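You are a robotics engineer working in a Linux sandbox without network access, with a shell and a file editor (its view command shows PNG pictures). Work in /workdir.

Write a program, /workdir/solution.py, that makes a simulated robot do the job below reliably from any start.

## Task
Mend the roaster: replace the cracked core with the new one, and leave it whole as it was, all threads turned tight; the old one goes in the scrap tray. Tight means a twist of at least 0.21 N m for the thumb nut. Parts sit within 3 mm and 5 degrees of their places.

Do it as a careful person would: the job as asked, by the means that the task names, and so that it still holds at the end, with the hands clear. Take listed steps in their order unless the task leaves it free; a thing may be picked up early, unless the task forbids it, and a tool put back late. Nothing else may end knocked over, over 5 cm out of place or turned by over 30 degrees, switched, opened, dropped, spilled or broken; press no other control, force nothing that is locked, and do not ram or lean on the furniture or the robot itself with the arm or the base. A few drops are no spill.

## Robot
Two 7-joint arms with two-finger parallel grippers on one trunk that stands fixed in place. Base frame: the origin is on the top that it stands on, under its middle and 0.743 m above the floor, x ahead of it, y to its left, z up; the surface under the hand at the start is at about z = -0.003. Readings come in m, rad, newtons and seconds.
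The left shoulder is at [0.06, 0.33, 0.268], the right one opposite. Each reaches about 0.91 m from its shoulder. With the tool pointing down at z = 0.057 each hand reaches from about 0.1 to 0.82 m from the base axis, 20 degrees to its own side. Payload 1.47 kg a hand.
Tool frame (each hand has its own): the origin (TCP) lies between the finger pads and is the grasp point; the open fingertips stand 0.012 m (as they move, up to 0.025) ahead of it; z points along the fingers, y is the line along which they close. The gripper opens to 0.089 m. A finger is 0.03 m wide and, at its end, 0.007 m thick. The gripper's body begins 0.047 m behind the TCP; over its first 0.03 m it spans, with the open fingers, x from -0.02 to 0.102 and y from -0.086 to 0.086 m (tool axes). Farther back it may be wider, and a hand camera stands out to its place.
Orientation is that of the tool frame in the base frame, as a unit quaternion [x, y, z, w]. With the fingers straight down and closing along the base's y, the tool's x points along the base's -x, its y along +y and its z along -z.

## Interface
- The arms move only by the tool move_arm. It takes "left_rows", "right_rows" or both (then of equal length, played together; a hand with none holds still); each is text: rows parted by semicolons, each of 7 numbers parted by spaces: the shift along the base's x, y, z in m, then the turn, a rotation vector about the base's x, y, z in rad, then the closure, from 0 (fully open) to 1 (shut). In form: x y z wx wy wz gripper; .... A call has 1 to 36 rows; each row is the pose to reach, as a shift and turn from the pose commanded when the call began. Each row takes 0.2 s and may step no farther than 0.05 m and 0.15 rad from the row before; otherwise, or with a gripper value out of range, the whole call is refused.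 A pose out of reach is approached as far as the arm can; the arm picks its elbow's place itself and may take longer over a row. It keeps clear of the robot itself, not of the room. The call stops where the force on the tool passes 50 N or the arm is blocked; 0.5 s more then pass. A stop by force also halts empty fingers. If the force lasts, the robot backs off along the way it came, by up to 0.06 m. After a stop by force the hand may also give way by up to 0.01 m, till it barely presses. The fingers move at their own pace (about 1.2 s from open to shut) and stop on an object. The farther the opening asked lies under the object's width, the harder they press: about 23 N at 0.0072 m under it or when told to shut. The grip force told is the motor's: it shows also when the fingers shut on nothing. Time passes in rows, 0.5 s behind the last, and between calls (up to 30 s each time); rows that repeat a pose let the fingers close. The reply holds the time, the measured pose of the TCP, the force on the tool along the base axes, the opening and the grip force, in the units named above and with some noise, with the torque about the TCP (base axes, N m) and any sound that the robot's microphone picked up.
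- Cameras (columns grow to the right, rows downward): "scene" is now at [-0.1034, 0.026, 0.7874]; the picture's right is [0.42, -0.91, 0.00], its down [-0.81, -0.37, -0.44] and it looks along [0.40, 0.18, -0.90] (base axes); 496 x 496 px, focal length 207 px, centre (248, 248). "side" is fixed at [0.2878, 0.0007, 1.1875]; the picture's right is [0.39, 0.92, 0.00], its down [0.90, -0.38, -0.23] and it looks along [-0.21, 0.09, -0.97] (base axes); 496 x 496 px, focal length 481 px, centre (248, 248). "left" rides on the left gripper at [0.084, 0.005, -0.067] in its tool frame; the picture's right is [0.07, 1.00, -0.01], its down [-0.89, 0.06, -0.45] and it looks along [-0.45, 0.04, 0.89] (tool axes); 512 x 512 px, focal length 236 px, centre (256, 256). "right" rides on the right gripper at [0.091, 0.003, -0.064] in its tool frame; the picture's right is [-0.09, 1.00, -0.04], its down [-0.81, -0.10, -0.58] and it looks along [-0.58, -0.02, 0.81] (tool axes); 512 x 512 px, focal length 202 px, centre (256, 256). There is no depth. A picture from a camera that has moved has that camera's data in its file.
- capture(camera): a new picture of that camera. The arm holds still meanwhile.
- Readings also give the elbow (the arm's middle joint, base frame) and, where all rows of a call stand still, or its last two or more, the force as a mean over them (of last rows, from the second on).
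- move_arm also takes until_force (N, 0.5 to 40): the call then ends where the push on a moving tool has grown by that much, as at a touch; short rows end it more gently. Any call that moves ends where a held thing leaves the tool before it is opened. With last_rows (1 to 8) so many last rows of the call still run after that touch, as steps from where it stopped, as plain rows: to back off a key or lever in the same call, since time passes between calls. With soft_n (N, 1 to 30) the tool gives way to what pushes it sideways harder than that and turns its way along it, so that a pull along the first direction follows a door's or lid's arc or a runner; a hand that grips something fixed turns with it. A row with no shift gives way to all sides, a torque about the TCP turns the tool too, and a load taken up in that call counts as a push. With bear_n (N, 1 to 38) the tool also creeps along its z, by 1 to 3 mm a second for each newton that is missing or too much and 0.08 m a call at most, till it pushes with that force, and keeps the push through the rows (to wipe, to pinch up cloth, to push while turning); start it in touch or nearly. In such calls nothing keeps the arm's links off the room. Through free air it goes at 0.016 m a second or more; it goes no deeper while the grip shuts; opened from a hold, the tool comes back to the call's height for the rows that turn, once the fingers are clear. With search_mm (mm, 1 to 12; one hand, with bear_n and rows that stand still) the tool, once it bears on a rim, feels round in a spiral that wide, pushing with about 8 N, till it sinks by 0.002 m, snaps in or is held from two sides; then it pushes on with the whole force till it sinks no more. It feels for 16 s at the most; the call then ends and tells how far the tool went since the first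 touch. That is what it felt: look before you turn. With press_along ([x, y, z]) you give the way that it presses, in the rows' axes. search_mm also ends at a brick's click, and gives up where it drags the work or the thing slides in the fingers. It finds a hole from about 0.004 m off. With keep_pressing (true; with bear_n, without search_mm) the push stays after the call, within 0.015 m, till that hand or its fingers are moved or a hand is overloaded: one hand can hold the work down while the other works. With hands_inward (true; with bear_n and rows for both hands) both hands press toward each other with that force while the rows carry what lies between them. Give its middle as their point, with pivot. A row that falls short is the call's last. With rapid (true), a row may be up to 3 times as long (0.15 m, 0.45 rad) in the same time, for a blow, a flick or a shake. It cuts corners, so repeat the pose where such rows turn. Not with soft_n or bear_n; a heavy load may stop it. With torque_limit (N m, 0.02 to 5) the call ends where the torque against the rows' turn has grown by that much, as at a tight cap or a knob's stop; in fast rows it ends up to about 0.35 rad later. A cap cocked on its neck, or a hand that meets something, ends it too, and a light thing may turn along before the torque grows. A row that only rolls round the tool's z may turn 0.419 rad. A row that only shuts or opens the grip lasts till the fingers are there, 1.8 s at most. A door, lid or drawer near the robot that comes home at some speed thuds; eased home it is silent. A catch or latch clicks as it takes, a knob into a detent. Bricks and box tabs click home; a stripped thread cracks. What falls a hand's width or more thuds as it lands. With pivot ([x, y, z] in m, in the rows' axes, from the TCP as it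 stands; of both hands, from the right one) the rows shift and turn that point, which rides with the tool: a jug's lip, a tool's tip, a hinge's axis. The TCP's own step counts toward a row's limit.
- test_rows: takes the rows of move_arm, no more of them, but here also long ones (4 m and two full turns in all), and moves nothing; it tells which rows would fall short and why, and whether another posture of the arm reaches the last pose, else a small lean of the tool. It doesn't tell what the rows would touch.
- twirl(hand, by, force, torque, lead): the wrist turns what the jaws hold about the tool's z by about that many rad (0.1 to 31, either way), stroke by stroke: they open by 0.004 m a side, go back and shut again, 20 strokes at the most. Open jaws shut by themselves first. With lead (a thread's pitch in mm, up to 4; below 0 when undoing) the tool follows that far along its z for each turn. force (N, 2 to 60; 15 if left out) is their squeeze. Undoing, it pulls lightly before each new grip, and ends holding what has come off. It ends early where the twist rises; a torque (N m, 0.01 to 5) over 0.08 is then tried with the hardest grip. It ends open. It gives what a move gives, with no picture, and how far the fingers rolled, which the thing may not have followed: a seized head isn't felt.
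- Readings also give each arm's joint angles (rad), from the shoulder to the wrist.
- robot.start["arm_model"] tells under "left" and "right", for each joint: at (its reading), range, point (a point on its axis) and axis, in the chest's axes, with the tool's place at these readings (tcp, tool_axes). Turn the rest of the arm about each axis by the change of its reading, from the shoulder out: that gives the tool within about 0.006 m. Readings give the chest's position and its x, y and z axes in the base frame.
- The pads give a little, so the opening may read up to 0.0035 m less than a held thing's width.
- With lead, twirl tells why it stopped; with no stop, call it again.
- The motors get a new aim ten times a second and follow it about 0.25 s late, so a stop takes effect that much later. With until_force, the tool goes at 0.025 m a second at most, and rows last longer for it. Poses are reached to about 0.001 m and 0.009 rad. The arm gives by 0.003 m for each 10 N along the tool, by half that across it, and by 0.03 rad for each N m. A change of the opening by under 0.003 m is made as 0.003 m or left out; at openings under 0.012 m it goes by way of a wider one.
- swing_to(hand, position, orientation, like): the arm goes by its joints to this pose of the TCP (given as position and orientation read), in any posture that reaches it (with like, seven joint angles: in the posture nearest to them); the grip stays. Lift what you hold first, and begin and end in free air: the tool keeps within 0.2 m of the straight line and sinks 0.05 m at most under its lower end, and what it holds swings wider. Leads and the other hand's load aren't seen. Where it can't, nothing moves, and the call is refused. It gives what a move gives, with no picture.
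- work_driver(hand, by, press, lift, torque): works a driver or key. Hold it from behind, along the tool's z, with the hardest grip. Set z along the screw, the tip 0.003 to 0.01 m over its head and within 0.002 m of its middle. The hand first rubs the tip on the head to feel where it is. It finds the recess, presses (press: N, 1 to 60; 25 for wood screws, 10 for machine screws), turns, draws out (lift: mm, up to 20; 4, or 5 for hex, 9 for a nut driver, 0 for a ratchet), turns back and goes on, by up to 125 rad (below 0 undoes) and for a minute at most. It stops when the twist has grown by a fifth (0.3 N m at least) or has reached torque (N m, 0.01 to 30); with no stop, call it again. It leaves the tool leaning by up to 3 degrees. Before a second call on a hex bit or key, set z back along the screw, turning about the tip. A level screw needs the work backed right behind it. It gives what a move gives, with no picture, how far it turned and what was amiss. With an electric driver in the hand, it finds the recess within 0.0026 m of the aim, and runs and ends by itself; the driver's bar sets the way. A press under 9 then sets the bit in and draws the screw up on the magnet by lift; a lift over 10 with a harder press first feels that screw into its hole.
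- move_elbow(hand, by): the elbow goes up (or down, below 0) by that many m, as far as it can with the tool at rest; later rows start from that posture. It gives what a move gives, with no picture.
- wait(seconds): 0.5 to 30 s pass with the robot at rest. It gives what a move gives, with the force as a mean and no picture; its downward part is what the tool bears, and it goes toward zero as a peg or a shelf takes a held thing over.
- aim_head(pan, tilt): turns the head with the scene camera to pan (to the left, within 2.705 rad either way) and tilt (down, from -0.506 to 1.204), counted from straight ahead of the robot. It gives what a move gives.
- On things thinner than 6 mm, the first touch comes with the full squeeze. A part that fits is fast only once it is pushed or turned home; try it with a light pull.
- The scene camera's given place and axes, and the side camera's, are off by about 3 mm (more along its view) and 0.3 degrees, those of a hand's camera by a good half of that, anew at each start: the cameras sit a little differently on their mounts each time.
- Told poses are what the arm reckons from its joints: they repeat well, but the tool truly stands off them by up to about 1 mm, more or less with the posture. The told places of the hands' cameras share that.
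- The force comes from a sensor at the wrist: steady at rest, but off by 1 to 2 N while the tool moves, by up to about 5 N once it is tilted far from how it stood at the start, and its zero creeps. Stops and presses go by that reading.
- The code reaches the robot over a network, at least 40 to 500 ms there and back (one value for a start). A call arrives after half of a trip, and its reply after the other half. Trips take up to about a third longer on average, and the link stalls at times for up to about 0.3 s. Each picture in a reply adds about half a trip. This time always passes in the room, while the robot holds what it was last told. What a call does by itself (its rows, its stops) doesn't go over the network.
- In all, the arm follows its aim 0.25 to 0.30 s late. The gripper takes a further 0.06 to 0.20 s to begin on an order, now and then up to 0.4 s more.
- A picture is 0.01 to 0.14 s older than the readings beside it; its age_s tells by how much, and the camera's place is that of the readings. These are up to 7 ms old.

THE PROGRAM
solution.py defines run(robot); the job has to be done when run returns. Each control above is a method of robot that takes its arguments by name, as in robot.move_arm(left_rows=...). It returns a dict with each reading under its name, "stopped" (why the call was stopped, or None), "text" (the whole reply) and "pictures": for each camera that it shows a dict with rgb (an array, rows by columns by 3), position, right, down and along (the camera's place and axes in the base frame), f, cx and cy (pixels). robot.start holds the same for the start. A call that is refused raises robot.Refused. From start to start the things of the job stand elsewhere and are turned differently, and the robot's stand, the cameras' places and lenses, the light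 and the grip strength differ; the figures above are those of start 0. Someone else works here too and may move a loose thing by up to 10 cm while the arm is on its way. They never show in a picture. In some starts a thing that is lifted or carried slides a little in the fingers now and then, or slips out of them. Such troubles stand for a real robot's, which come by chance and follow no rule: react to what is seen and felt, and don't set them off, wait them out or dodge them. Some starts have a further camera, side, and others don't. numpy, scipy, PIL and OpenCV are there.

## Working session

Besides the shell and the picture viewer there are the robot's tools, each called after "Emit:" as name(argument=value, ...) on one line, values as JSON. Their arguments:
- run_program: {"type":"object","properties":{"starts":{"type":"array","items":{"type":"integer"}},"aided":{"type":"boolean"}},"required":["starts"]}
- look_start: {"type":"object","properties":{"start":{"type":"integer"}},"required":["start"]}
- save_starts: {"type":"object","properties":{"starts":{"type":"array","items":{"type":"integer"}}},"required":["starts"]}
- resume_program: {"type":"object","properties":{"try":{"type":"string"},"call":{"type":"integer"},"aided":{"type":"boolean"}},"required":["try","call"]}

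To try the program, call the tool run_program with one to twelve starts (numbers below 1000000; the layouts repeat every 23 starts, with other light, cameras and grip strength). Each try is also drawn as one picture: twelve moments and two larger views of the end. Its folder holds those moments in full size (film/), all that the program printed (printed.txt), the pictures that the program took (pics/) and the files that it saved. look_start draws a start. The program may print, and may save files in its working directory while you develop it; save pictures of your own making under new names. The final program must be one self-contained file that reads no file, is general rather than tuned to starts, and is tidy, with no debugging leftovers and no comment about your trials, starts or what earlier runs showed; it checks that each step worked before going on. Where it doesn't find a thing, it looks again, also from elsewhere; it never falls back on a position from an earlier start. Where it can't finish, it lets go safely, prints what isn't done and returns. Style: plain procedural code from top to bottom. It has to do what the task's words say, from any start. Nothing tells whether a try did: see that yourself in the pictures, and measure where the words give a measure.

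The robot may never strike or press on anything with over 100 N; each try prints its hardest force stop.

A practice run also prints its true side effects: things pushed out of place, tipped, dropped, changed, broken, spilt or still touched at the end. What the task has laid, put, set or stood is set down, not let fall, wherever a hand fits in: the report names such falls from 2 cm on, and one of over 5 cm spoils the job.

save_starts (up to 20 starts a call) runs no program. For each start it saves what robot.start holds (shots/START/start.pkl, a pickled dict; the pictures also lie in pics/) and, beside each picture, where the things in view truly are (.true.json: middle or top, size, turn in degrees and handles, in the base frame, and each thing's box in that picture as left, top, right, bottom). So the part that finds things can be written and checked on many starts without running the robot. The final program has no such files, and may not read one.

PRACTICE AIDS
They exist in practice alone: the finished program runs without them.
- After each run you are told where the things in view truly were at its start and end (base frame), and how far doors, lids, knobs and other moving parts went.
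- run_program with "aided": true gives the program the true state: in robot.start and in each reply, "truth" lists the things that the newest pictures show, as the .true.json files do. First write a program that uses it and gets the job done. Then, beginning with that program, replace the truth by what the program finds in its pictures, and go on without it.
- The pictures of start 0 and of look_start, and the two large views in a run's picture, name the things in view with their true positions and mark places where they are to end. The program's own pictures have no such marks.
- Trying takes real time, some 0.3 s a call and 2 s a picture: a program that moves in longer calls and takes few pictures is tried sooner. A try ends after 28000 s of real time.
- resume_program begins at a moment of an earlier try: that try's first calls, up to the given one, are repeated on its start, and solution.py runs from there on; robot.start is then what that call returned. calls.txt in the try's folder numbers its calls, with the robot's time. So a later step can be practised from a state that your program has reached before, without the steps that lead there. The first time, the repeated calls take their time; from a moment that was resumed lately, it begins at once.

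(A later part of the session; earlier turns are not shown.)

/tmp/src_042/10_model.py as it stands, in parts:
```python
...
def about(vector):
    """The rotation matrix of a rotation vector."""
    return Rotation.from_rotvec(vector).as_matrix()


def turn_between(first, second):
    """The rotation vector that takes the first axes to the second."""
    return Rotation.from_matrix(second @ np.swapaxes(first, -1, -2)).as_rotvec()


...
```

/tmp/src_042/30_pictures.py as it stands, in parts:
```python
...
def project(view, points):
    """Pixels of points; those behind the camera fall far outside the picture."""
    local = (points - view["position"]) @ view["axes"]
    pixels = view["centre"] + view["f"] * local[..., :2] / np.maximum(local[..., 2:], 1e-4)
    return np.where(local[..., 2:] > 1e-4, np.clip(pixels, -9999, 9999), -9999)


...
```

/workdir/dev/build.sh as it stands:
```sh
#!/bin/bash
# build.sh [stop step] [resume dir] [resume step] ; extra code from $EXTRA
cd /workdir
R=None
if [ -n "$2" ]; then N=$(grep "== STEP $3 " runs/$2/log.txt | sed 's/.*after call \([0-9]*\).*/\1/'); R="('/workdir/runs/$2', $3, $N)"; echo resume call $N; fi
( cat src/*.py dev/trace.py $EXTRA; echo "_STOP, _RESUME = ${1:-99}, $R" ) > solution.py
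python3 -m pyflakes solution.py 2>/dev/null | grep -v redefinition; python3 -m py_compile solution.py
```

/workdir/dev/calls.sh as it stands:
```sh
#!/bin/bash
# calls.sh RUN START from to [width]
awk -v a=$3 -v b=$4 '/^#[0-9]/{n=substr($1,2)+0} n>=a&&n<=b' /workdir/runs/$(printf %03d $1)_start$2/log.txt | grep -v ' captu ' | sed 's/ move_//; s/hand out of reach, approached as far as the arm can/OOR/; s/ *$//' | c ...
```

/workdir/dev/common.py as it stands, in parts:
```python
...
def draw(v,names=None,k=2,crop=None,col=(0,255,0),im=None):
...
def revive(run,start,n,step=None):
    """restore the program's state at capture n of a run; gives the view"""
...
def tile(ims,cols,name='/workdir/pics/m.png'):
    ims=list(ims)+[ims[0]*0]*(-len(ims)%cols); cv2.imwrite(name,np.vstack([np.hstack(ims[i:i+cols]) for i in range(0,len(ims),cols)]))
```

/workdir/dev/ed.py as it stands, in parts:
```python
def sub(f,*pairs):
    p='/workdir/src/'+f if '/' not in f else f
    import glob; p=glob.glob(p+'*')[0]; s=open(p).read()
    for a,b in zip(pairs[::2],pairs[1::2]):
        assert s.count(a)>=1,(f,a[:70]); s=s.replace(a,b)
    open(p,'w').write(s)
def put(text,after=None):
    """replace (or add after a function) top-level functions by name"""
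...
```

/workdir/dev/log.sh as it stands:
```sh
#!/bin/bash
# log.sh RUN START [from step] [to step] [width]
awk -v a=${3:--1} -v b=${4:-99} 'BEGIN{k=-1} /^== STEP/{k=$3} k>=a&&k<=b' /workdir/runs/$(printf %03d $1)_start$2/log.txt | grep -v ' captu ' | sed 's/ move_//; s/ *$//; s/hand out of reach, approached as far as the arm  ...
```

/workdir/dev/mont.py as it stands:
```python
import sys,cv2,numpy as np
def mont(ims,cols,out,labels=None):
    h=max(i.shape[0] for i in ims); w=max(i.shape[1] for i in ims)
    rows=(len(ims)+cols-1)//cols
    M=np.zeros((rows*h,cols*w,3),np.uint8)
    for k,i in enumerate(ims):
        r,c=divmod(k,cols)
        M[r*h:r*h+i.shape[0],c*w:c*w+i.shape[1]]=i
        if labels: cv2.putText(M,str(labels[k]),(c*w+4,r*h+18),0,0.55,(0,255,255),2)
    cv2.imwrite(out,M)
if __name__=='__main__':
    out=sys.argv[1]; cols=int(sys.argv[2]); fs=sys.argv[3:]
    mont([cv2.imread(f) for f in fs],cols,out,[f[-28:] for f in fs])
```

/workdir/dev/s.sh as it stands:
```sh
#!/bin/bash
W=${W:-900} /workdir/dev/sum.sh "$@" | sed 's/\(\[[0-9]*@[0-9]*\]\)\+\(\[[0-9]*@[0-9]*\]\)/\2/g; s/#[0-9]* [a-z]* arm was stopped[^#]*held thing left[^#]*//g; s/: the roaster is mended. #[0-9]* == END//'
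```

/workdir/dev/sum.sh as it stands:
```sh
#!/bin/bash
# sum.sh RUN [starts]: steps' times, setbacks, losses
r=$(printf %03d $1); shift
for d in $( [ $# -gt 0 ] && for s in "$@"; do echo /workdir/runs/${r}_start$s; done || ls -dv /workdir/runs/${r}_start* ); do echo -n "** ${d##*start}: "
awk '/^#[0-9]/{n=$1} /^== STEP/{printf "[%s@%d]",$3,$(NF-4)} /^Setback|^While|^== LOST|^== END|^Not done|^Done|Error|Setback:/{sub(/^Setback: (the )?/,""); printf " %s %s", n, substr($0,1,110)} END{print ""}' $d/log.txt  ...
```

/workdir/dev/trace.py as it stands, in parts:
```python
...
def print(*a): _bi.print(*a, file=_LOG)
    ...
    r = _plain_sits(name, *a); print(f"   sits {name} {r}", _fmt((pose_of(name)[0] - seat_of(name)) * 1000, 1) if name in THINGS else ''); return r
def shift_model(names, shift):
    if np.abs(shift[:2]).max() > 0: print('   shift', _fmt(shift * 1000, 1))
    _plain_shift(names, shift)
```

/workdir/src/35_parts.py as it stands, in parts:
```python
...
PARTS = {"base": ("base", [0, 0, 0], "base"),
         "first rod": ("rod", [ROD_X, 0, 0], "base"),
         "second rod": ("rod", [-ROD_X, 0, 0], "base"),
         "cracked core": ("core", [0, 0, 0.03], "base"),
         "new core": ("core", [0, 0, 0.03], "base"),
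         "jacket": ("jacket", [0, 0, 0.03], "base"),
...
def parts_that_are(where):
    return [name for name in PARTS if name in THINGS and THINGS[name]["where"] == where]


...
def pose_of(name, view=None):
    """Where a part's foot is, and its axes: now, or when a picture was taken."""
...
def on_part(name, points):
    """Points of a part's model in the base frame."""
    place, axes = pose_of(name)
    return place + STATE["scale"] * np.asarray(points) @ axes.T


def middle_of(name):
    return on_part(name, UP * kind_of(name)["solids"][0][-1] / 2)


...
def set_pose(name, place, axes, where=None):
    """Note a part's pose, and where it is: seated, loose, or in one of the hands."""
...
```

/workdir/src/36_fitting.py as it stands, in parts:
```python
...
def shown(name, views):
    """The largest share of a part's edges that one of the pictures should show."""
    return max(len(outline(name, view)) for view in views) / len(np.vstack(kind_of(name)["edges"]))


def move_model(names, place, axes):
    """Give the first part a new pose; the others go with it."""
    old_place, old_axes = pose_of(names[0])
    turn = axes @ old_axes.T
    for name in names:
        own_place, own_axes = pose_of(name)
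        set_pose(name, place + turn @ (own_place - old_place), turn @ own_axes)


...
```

```bash
cd /workdir; W=260 dev/s.sh 45 | head -14; dev/log.sh 45 56 11 12 130 | grep -v swing | sed -n 10,40p
```

```text
** 47: [0@15] #418 right arm finds no clear route with the first nut.[10@924] #1096 first nut does not sit right. #1154 roaster is nowhere to be seen. #1154 right arm finds no clear route to the first nut
** 51: [11@806] #545 roaster is nowhere to be seen. #624 roaster is nowhere to be seen. #637 Not done: fit the second nut; run the second nut home; tighten the first nut; tighten the second 
** 52: [7@446] #257 == LOST jacket [0.428,-0.23,0.341] [([0.587, -0.043, 0.05], 89)] #302 jacket is nowh
** 54: [7@488] #316 == LOST jacket [0.415,0.405,-0.008] [([0.402, 0.481, 0.072], 0)][11@757] #585 roaster is nowhere to be seen. #665 roaster is nowhere to be seen. #677 Not done: fit the second nu
** 56: [11@623] #458 roaster is nowhere to be seen. #531 roaster is nowhere to be seen. #542 Not done: fit the second nut; run the second nut home; tighten the first nut; tighten the second 
** 57: [10@543] #358 first nut has slid in the fingers.[11@702] #541 roaster is nowhere to be seen. 
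** 58: [11@626] #473 roaster is nowhere to be seen. #555 roaster is nowhere to be seen. #567 Not done: fit the second nut; run the second nut home; tighten the first nut; tighten the second 
** 59: [3@385] #233 left arm finds no clear route with the yoke.[11@802] #555 roaster is nowhere to be seen. #636 roaster is nowhere to be seen. #649 Not done: fit the second nut; run the second nu
** 60: [8@480] #292 == LOST yoke [0.426,-0.53,-0.003] [([0.476, -0.495, 0.004], 0)][9@524] #326 
** 63: [6@837] #667 right arm finds no clear route to the new core. #669 right arm finds no clear route to the new core.[9@981] #758 == LOST lid [-0.054,-0.174,-0.009] [([-0.035, -0.23, 0.01], 0)][10@1028][11@113
** 65: [11@650] #468 roaster is nowhere to be seen. #545 roaster is nowhere to be seen. #558 Not done: fit the second nut; run the second nut home; tighten the first nut; tighten the second 
** 67: [11@1143] #940 roaster is nowhere to be seen. #1020 roaster is nowhere to be seen. #1031 Not done: fit the second nut; run the second nut home; tighten the first nut; tighten the se
#406 637.1 l [0.2348,-0.025,0.1169] y-1.18 F[0.7,0.3,-1.2] Mz-0.03 g0.0273/24 err[-0.1,-0.4,0.2]t0/0.0
  plan left seated room 0.023 lean 0.00 stroke -5.2 [0.21,0.21,0.175]
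   fit second nut left 0.89 d[-0.,-0.,0.1] err[-0.2,-0.5,0.5] tilt 0/0.3
   fit base+ seated 0.63 d[0.4,-1.3,-0.6] true [0.224, 0.136] -75.0 z-0.5
   fit base+ seated 0.63 d[0.,0.,0.] true [0.224, 0.136] -75.0 z-0.5
   fit second rod seated 0.57 d[0.,0.,0.]
#410 643.5 l [0.2101,0.2088,0.2522] y1.96 F[0.4,0.6,-0.8] Mz-0.03 g0.0273/24 err[-0.,0.2,0.6]t0/0.3
#411 644.9 l [0.2104,0.2092,0.2349] y1.96 F[0.2,0.8,-1.3] Mz-0.03 g0.0273/24 err[0.2,-0.4,0.3]t0/0.2 until=3.0
   fit second nut left 0.92 d[0.1,0.1,-0.] err[0.4,-0.3,0.3] tilt 0/0.2
   fit base+ seated 0.50 d[0.,0.,0.] true [0.224, 0.136] -75.0 z0.1
   fit base+ seated 0.43 d[0.,0.,0.] true [0.224, 0.136] -75.0 z0.1
   find base False  true [0.224, 0.136] -75.0 z0.1
  plan right None room 0.025
#417 654.1 r [0.2021,0.2,0.2705] y-0.39 F[0.4,0.,0.3] Mz0.01 g0.0441/0
   find base False  true [0.224, 0.136] -75.0 z0.1
  plan right None room 0.025
#421 660.5 r [0.2195,0.3097,0.2703] y0.78 F[0.9,-0.1,0.2] Mz0.02 g0.0441/0
   find base False  true [0.224, 0.136] -75.0 z0.1
  plan right None room 0.025
#425 669.3 r [0.2798,-0.0994,0.2703] y3.14 F[0.4,0.,0.2] Mz0.02 g0.0441/0
   find base False  true [0.224, 0.136] -75.0 z0.1
  plan right None room 0.025
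#430 680.2 r [-0.0259,0.156,0.2702] y0.79 F[0.3,0.,0.4] Mz0.02 g0.0441/0
   find base False  true [0.224, 0.136] -75.0 z0.1
  plan right None room 0.025
#436 689.9 r [0.4229,-0.1152,0.2699] y1.96 F[0.6,-0.1,0.3] Mz0.01 g0.0441/0
   find base False  true [0.224, 0.136] -75.0 z0.1
  plan right None room 0.025
#440 693.4 r [0.0082,-0.1905,0.2703] y1.97 F[0.9,0.2,0.1] Mz0.02 g0.0441/0
   find base False  true [0.224, 0.136] -75.0 z0.1
  plan left None room 0.025
```

```bash
cd /workdir && grep "shift\|inserted\|sits\|== STEP" runs/045_start56/log.txt | cut -c1-70 | sed -n 7,30p; cat > /tmp/t3.py <<'E'
exec(open('/workdir/dev/common.py').read())
v=revive(45,56,418)
b,ax=pose_of('base')
for n in parts_that_are('seated'): print(n,(pose_of(n)[0]-on_part('base',PARTS[n][1]))*1000, np.linalg.det(pose_of(n)[1]), np.linalg.svd(pose_of(n)[1])[1])
tile([draw(v,k=2,crop=600)],1)
E
python3 /tmp/t3.py
```

```text
== STEP 6 new core seated after call 224 t 362.5 scale 1.0316 table -0
   inserted new core True h-0.3 entry 10.3
   sits new core True [0.1,-0.6,0.7]
== STEP 7 jacket seated after call 250 t 402.9 scale 1.0316 table -0.0
   inserted jacket True h-0.4 entry 12.4
   sits jacket True [-0.1,0.5,-0.5]
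== STEP 8 yoke seated after call 276 t 445.3 scale 1.0316 table -0.000
   inserted yoke True h-1.2 entry 21.9
   sits yoke True [-0.,-0.,-0.9]
== STEP 9 lid seated after call 301 t 480.2 scale 1.0316 table -0.0009
   inserted lid True h0.3 entry 7.5
   sits lid True [-0.4,-1.1,1.1]
== STEP 10 first nut seated after call 330 t 519.5 scale 1.0316 table 
   shift [0.2,0.4,0.6]
   inserted first nut True h6.5 entry 10.7
   sits first nut True [-0.,0.3,1.5]
== STEP 11 second nut seated after call 396 t 623.0 scale 1.0316 table
base [0. 0. 0.] 1.063172983839553 [1.044  1.0213 0.9972]
first rod [-0.0913  0.2875  0.    ] 1.0631729838395532 [1.044  1.0213 0.9972]
second rod [0.0699 0.3304 0.    ] 1.0631729838395532 [1.044  1.0213 0.9972]
new core [ 0.0739 -0.5555  0.7423] 1.0631729793006948 [1.044  1.0213 0.9972]
jacket [-0.3867  0.3428 -0.5369] 1.063172861290383 [1.044  1.0213 0.9972]
yoke [-0.0298 -0.0064 -0.8989] 1.0631696750169326 [1.044  1.0213 0.9972]
first nut [-0.1324  0.5551  1.5358] 1.0559611487529972 [1.039  1.0189 0.9975]
lid [-0.8511 -0.7828  0.5887] 1.0630836492432034 [1.0439 1.0212 0.9972]
```

View /workdir/pics/m.png

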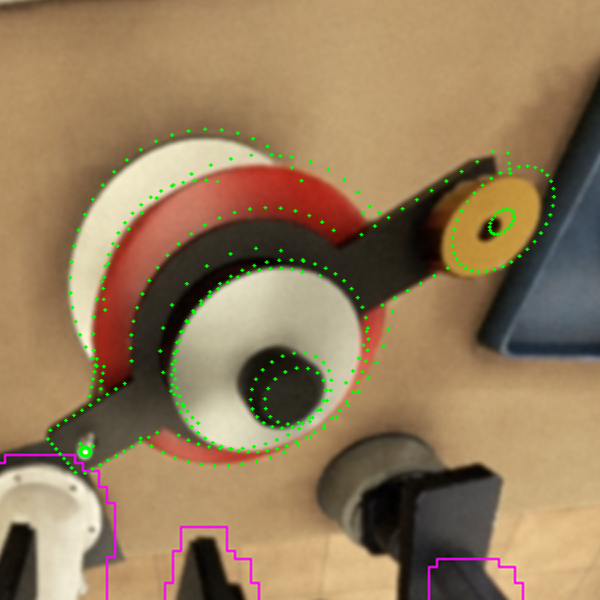

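```bash
cd /workdir && python3 - <<'E'
exec(open('dev/ed.py').read())
put('''
def shift_model(names, shift):
    for name in names:
        place, axes = pose_of(name)
        set_pose(name, place + shift, axes)
''')
sub('36','turn = axes @ old_axes.T','turn = about(turn_between(old_axes, axes))')
E
grep -n -A3 "def turn_between" src/10_model.py; for s in 47 51 52 54 56 57 58 59 60 63 65 67; do echo "$s: $(awk '/== STEP/{st=$3} /^#[0-9]/{c=$1} /Setback|LOST/{if(st<11) print "["st"]"c,$0}' runs/045_start$s/log.txt | cut -c1-120 | sed 's/Setback: the //' | head -7 | tr '\n' ' ')"; done; grep -h "inserted" runs/045_*/log.txt | awk '{n=$(NF-4); a[n]=a[n]" "substr($(NF-2),2)} END{for(k in a) print k,a[k]}'; grep -h -A0 "  shift" runs/045_*/log.txt | awk '{printf "%s ",$2}' | cut -c1-700
```

```text
28:def turn_between(first, second):
29-    """The rotation vector that takes the first axes to the second."""
30-    return Rotation.from_matrix(second @ np.swapaxes(first, -1, -2)).as_rotvec()
31-
47: [0]#418 right arm finds no clear route with the first nut. [10]#1096 first nut does not sit right. [10]#1154 roaster is nowhere to be seen. [10]#1154 right arm finds no clear route to the first nut. [10]#1154 right arm finds no clear route to the first nut. [10]#1206 roaster is nowhere to be seen. 
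51: 
52: [7]#257 right arm was stopped (right hand): the held thing left the tool; the commanded pose is now the mea [7]#257 == LOST jacket [0.428,-0.23,0.341] [([0.587, -0.043, 0.05], 89)] [7]#302 jacket is nowhere to be seen. [7]#355 jacket is nowhere to be seen. 
54: [7]#316 == LOST jacket [0.415,0.405,-0.008] [([0.402, 0.481, 0.072], 0)] 
56: 
57: [10]#358 first nut has slid in the fingers. 
58: 
59: [3]#233 left arm finds no clear route with the yoke. 
60: [8]#292 == LOST yoke [0.426,-0.53,-0.003] [([0.476, -0.495, 0.004], 0)] [9]#326 right arm was stopped in row 5 (right hand): the held thing left the tool; the commanded pose is no [9]#326 == LOST lid [0.324,0.01,0.083] [([0.333, 0.043, 0.017], 0)] 
63: [6]#667 right arm finds no clear route to the new core. [6]#669 right arm finds no clear route to the new core. [9]#758 == LOST lid [-0.054,-0.174,-0.009] [([-0.035, -0.23, 0.01], 0)] 
65: 
67: 
core  -1.1 -0.0 0.3 0.4 -0.3 -0.5 -0.4 -1.1 -0.7 -0.7 0.7 -0.1
yoke  -1.0 -0.2 -0.4 -1.2 -1.1 -0.8 -1.0 -1.5 -0.9 -0.5 -0.1
nut  5.7 5.1 5.5 6.5 6.7 4.9 5.8 5.4 5.4 4.8 6.5
lid  -0.5 -0.4 0.5 0.3 -0.3 0.0 -0.0 -0.1 0.3 -0.2 -0.3
jacket  0.4 0.9 -0.6 -0.4 -0.0 -0.0 -0.8 -0.4 0.1 -0.4 -0.7
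[-1.8,1.8,0.]  [-0.,-0.1,0.1]  [2.2,1.2,0.]  [-0.5,1.,0.9]  [-0.5,-0.2,-0.8]  [0.2,0.4,0.6]  [-0.6,0.2,1.]  [-0.,-0.3,-0.4]  [-0.2,-0.8,-1.1]  [0.1,0.3,0.4]  [0.2,1.,1.3]  [0.3,0.1,-0.4]  [0.,-0.1,-0.2]  [-0.2,-0.4,-0.5] 
```

View /workdir/runs/045_start52/film.png

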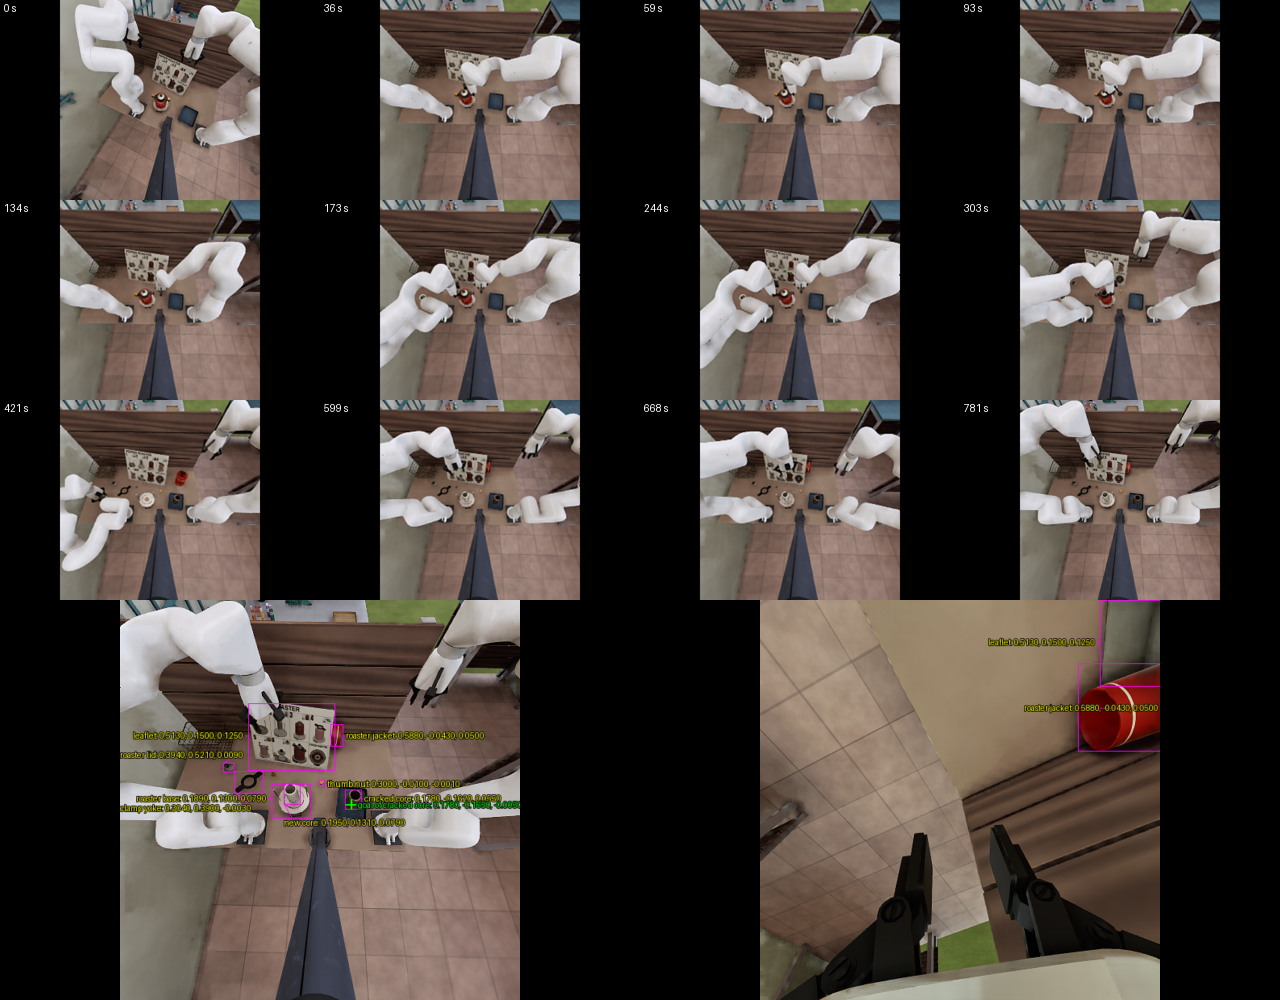

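```bash
cd /workdir && dev/build.sh
```

```text
(no output)
```

Emit:
run_program(starts=[56], aided=true)

```text
start 56: the program ran to its end; ended at 905 s after 638 calls; force stops 0; side effects: none; picture: runs/046_start56/film.png
truly, at the start (base frame, m): roaster base middle [0.224, 0.136, 0.093], turned -75.0 degrees; new core middle [0.177, 0.573, 0.063], turned -95.0 degrees; roaster jacket middle [0.23, 0.138, 0.113], turned -75.0 degrees; clamp yoke middle [0.23, 0.138, 0.169], turned -75.0 degrees; roaster lid middle [0.23, 0.138, 0.207], turned -75.0 degrees; thumb nut middle [0.211, 0.211, 0.183], turned -75.0 degrees; thumb nut middle [0.249, 0.065, 0.183], turned -75.0 degrees; scrap tray top [0.174, -0.168, 0.003], turned -109.0 degrees; leaflet middle [0.502, 0.209, 0.122], turned -104.0 degrees; scrap tray middle [0.174, -0.168, 0.015], turned -109.0 degrees
truly, at the end (base frame, m): roaster base middle [0.224, 0.137, 0.093], turned -75.0 degrees; new core middle [0.23, 0.138, 0.093], turned -164.0 degrees; roaster jacket middle [0.23, 0.138, 0.113], turned -76.0 degrees; clamp yoke middle [0.229, 0.138, 0.169], turned -75.0 degrees; roaster lid middle [0.23, 0.139, 0.207], turned -120.0 degrees; thumb nut middle [0.21, 0.211, 0.183], turned -61.0 degrees; thumb nut middle [0.249, 0.066, 0.183], turned -154.0 degrees; cracked core middle [0.18, -0.176, 0.067], turned -107.0 degrees; scrap tray top [0.174, -0.168, 0.003], turned -109.0 degrees; scrap tray middle [0.174, -0.168, 0.015], turned -109.0 degrees; leaflet middle [0.502, 0.209, 0.122], turned -104.0 degrees
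```

```bash
cd /workdir && dev/s.sh 46; python3 dev/nipstat.py 46
```

```text
** 56: [12@728] #481 == LOST second nut [0.21,0.21,0.176] [([0.21, 0.211, 0.184], 0), ([0.249, 0.065, 0.184], 0)][15@872] #638 Done t 904.8
046_start56 moved 1/0 endF 3.4 | L0.0 N24 0.34 F-1,-0,-1 | L0.0 N24 0.34 F-1,-0,-2 | L0.0 N24 0.33 F-0,-1,-0 |
```

```bash
cd /workdir && dev/calls.sh 46 56 472 490 130 | grep -v swing | head -24; cat > /tmp/t2.py <<'E'
exec(open('/workdir/dev/common.py').read())
ims=[]
import os
for n in range(476,484):
  if os.path.exists('/workdir/runs/046_start56/c%03d.pkl'%n):
    v=revive(46,56,n); print(n,shown('second nut',[v]))
    im=draw(v,['second nut'],k=5); u=np.clip((project(v,middle_of('second nut')[None])[0]*5).astype(int),200,2560-200); ims.append(im[u[1]-200:u[1]+200,u[0]-200:u[0]+200])
tile(ims,4)
E
python3 /tmp/t2.py
```

```text
#472 720.9 l [0.2102,0.2105,0.2045] y3.03 F[-0.4,1.2,-0.4] Mz-0.03 g0.036/0
#474 724.2 l [0.2096,0.2095,0.2047] y2.01 F[0.1,0.4,-0.4] Mz-0.04 g0.036/0
   fit second nut seated 0.84 d[-0.1,-0.,0.] err[-0.5,-0.4,0.3] tilt 0/0.0
#476 725.8 l [0.2101,0.21,0.2046] y2.00 F[0.4,0.9,-0.6] Mz-0.05 g0.0269/24
#477 727.0 l [0.2101,0.21,0.2046] y2.00 F[-0.2,0.7,-0.6] Mz-0.02 g0.0381/0
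#478 728.3 l [0.2095,0.2104,0.2551] y2.00 F[-0.3,0.7,-0.6] Mz-0.03 g0.0381/0
   fit base+ seated 0.70 d[0.1,-0.1,-0.2] true [0.224, 0.136] -75.0 z0.3
   fit base+ seated 0.70 d[0.,0.,0.] true [0.224, 0.136] -75.0 z0.3
   fit second nut seated 0.69 d[0.1,-0.2,-0.2] err[-0.4,-0.5,0.1] tilt 0/0.0
   sits second nut True [0.2,0.3,1.]
== STEP 12 second nut snug after call 479 t 728.3 scale 1.0305 table -0.0005
  plan left seated room 0.024 lean 0.00 stroke -5.2 [0.209,0.21,0.175]
   fit base+ seated 0.67 d[0.2,-0.,-0.1] true [0.224, 0.136] -75.0 z0.4
   fit base+ seated 0.67 d[0.,0.,0.] true [0.224, 0.136] -75.0 z0.4
   fit second nut seated 0.58 d[0.,0.,0.] err[-0.2,-0.5,0.2] tilt 0/0.0
== LOST second nut [0.21,0.21,0.176] [([0.21, 0.211, 0.184], 0), ([0.249, 0.065, 0.184], 0)]
   find second nut False
  plan left None room 0.025
#484 735.6 l [0.1876,0.2708,0.27] y-0.40 F[-0.3,0.4,-0.1] Mz-0.02 g0.0381/0
  plan left None room 0.025
#488 739.2 l [0.1933,0.2562,0.2601] y-0.40 F[-0.3,0.1,-0.5] Mz-0.03 g0.0381/0
   fit base+ seated 0.65 d[0.,0.6,0.2] true [0.224, 0.136] -75.0 z0.6
   fit base+ seated 0.64 d[0.,0.,0.] true [0.224, 0.136] -75.0 z0.6
   find second nut True [0.2094,0.2109,0.1751] err[-0.6,-0.1,-0.9] tilt 0/0.0
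479 1.0
481 1.0Traceback (most recent call last):
  File "/tmp/t2.py", line 6, in <module>
    v=revive(46,56,n); print(n,shown('second nut',[v]))
                               ~~~~~^^^^^^^^^^^^^^^^^^
  File "/workdir/src/36_fitting.py", line 156, in shown
    return max(len(outline(name, view)) for view in views) / len(np.vstack(kind_of(name)["edges"]))
           ~~~^^^^^^^^^^^^^^^^^^^^^^^^^^^^^^^^^^^^^^^^^^^^
  File "/workdir/src/36_fitting.py", line 156, in <genexpr>
    return max(len(outline(name, view)) for view in views) / len(np.vstack(kind_of(name)["edges"]))
                   ~~~~~~~^^^^^^^^^^^^
  File "/workdir/src/36_fitting.py", line 27, in outline
    place, axes = pose_of(name)
                  ~~~~~~~^^^^^^
  File "/workdir/src/35_parts.py", line 137, in pose_of
    thing = THINGS[name]
            ~~~~~~^^^^^^
KeyError: 'second nut'
```

View /workdir/pics/m.png

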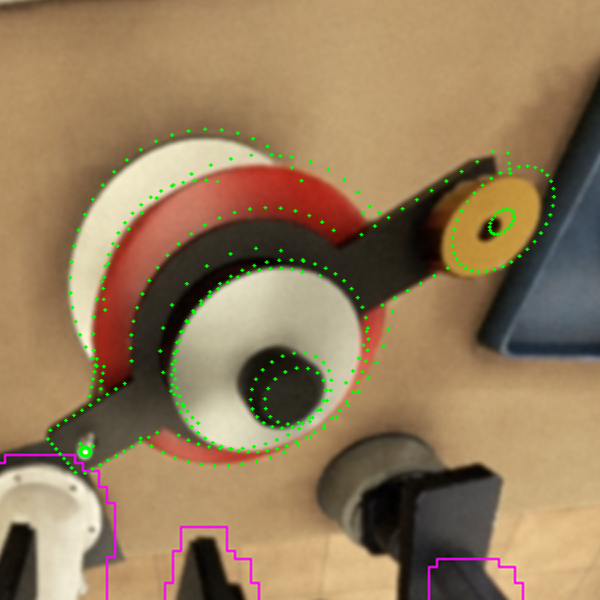

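```bash
cd /workdir && sed -i 's/range(476,484)/(475,479,481)/' /tmp/t2.py && sed -i 's/tile(ims,4)/tile(ims,3)/' /tmp/t2.py && python3 /tmp/t2.py; cat runs/04[356]_*/log.txt | awk '/^   fit/ && !/base|rod/ {n=$2; if($2=="first"||$2=="second"||$2=="new"||$2=="cracked"){n=$3; w=$4; s=$5} else {w=$3; s=$4}; if(w=="left"||w=="right")w="held"; k=n" "w; c[k]++; if(s<0.7) a[k]=a[k]" "substr(s,2)} END{for(k in c) print k,c[k],substr(a[k],1,150)}' | sort
```

```text
475 1.0
479 1.0
481 1.0
core held 315  .69 .69 .67 .69 .68 .68 .62 .62 .62 .55 .62 .62 .63 .35 .60 .44 .62 .39 .39 .46 .48 .69 .64 .28 .31 .42 .44 .29 .29 .40 .41 .59 .69 .69 .65 .69 .67 .
core loose 69  .69 .51 .65 .68 .61 .56 .69 .69 .69 .50 .63 .68 .63
core seated 63  .67 .69
jacket held 75  .56 .65 .68 .68 .30 .43 .33 .38 .20 .20 .32 .33 .69
jacket loose 65  .41 .67
jacket seated 102  .69 .67 .69 .66 .66 .69
lid held 285  .66 .60 .64 .61 .69 .50 .48 .39 .32 .67 .43 .62 .69 .69 .68 .68 .56 .57 .59 .66 .55 .56 .37 .32 .50 .27 .58 .64 .64 .63 .63 .55 .56 .43 .52 .55 .56 .
lid loose 71  .43
lid seated 68 
nut held 176  .54 .61 .67 .30 .34 .44 .41
nut loose 242  .65 .66 .68
nut seated 1394  .69 .62 .48 .49 .34 .26 .05 .68 .19 .24 .14 .69 .08 .56 .56 .57 .60 .56 .56 .60 .60 .57 .57 .64 .64 .58 .59 .61 .58 .59 .59 .63 .63 .55 .55 .67 .68 .
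yoke held 62 
yoke loose 67  .51
yoke seated 68  .69 .68 .67
```

View /workdir/pics/m.png

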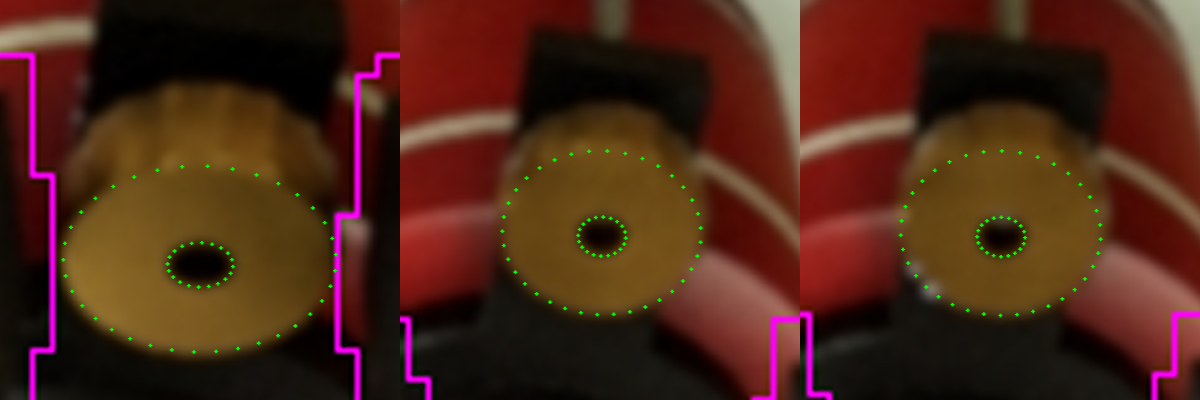

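```bash
cd /workdir && wc -l src/*.py && grep -n "0\.58\|0\.55" src/*.py | head -20
```

```text
   256 src/10_model.py
   379 src/20_motion.py
   122 src/30_pictures.py
   200 src/35_parts.py
   276 src/36_fitting.py
   155 src/40_room.py
   265 src/50_looking.py
   437 src/60_handling.py
   200 src/70_nuts.py
   122 src/80_job.py
  2412 total
src/10_model.py:88:MAST_BALLS = np.array([[-0.01 - 0.145 * t, 0, 0.13 + 0.55 * t, 0.022]
src/20_motion.py:226:        target = levelled(hand, [route[-1] + (target - route[-1]) * 0.55 / distance])[0]
src/36_fitting.py:29:    kind = fallen_kind_of(name) if tilt_of(name) > 0.55 else kind_of(name)
src/50_looking.py:115:    share = fit(names, views, level_spread(names, 0.0015, 0.012, 0.0007), least=0.55)
src/50_looking.py:117:        wider = fit(names, views, level_spread(names, 0.006, 0.07), least=max(share + 0.08, 0.55))
src/50_looking.py:119:    return share >= 0.55
src/50_looking.py:144:    if fit([name], views, spread, axes, middle_of(name), least=0.58) < 0.58:
src/50_looking.py:179:        if share > max(best, 0.55):
src/50_looking.py:182:    return best > 0.55
src/50_looking.py:237:        make_out(name, views, places, 0.55)
src/60_handling.py:19:    return THINGS[name]["where"] == "loose" and is_round([name]) and tilt_of(name) > 0.55
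src/60_handling.py:375:    if fit([name], views, level_spread([name], 0.0015, 0.01, 0.002)) < 0.55:
```

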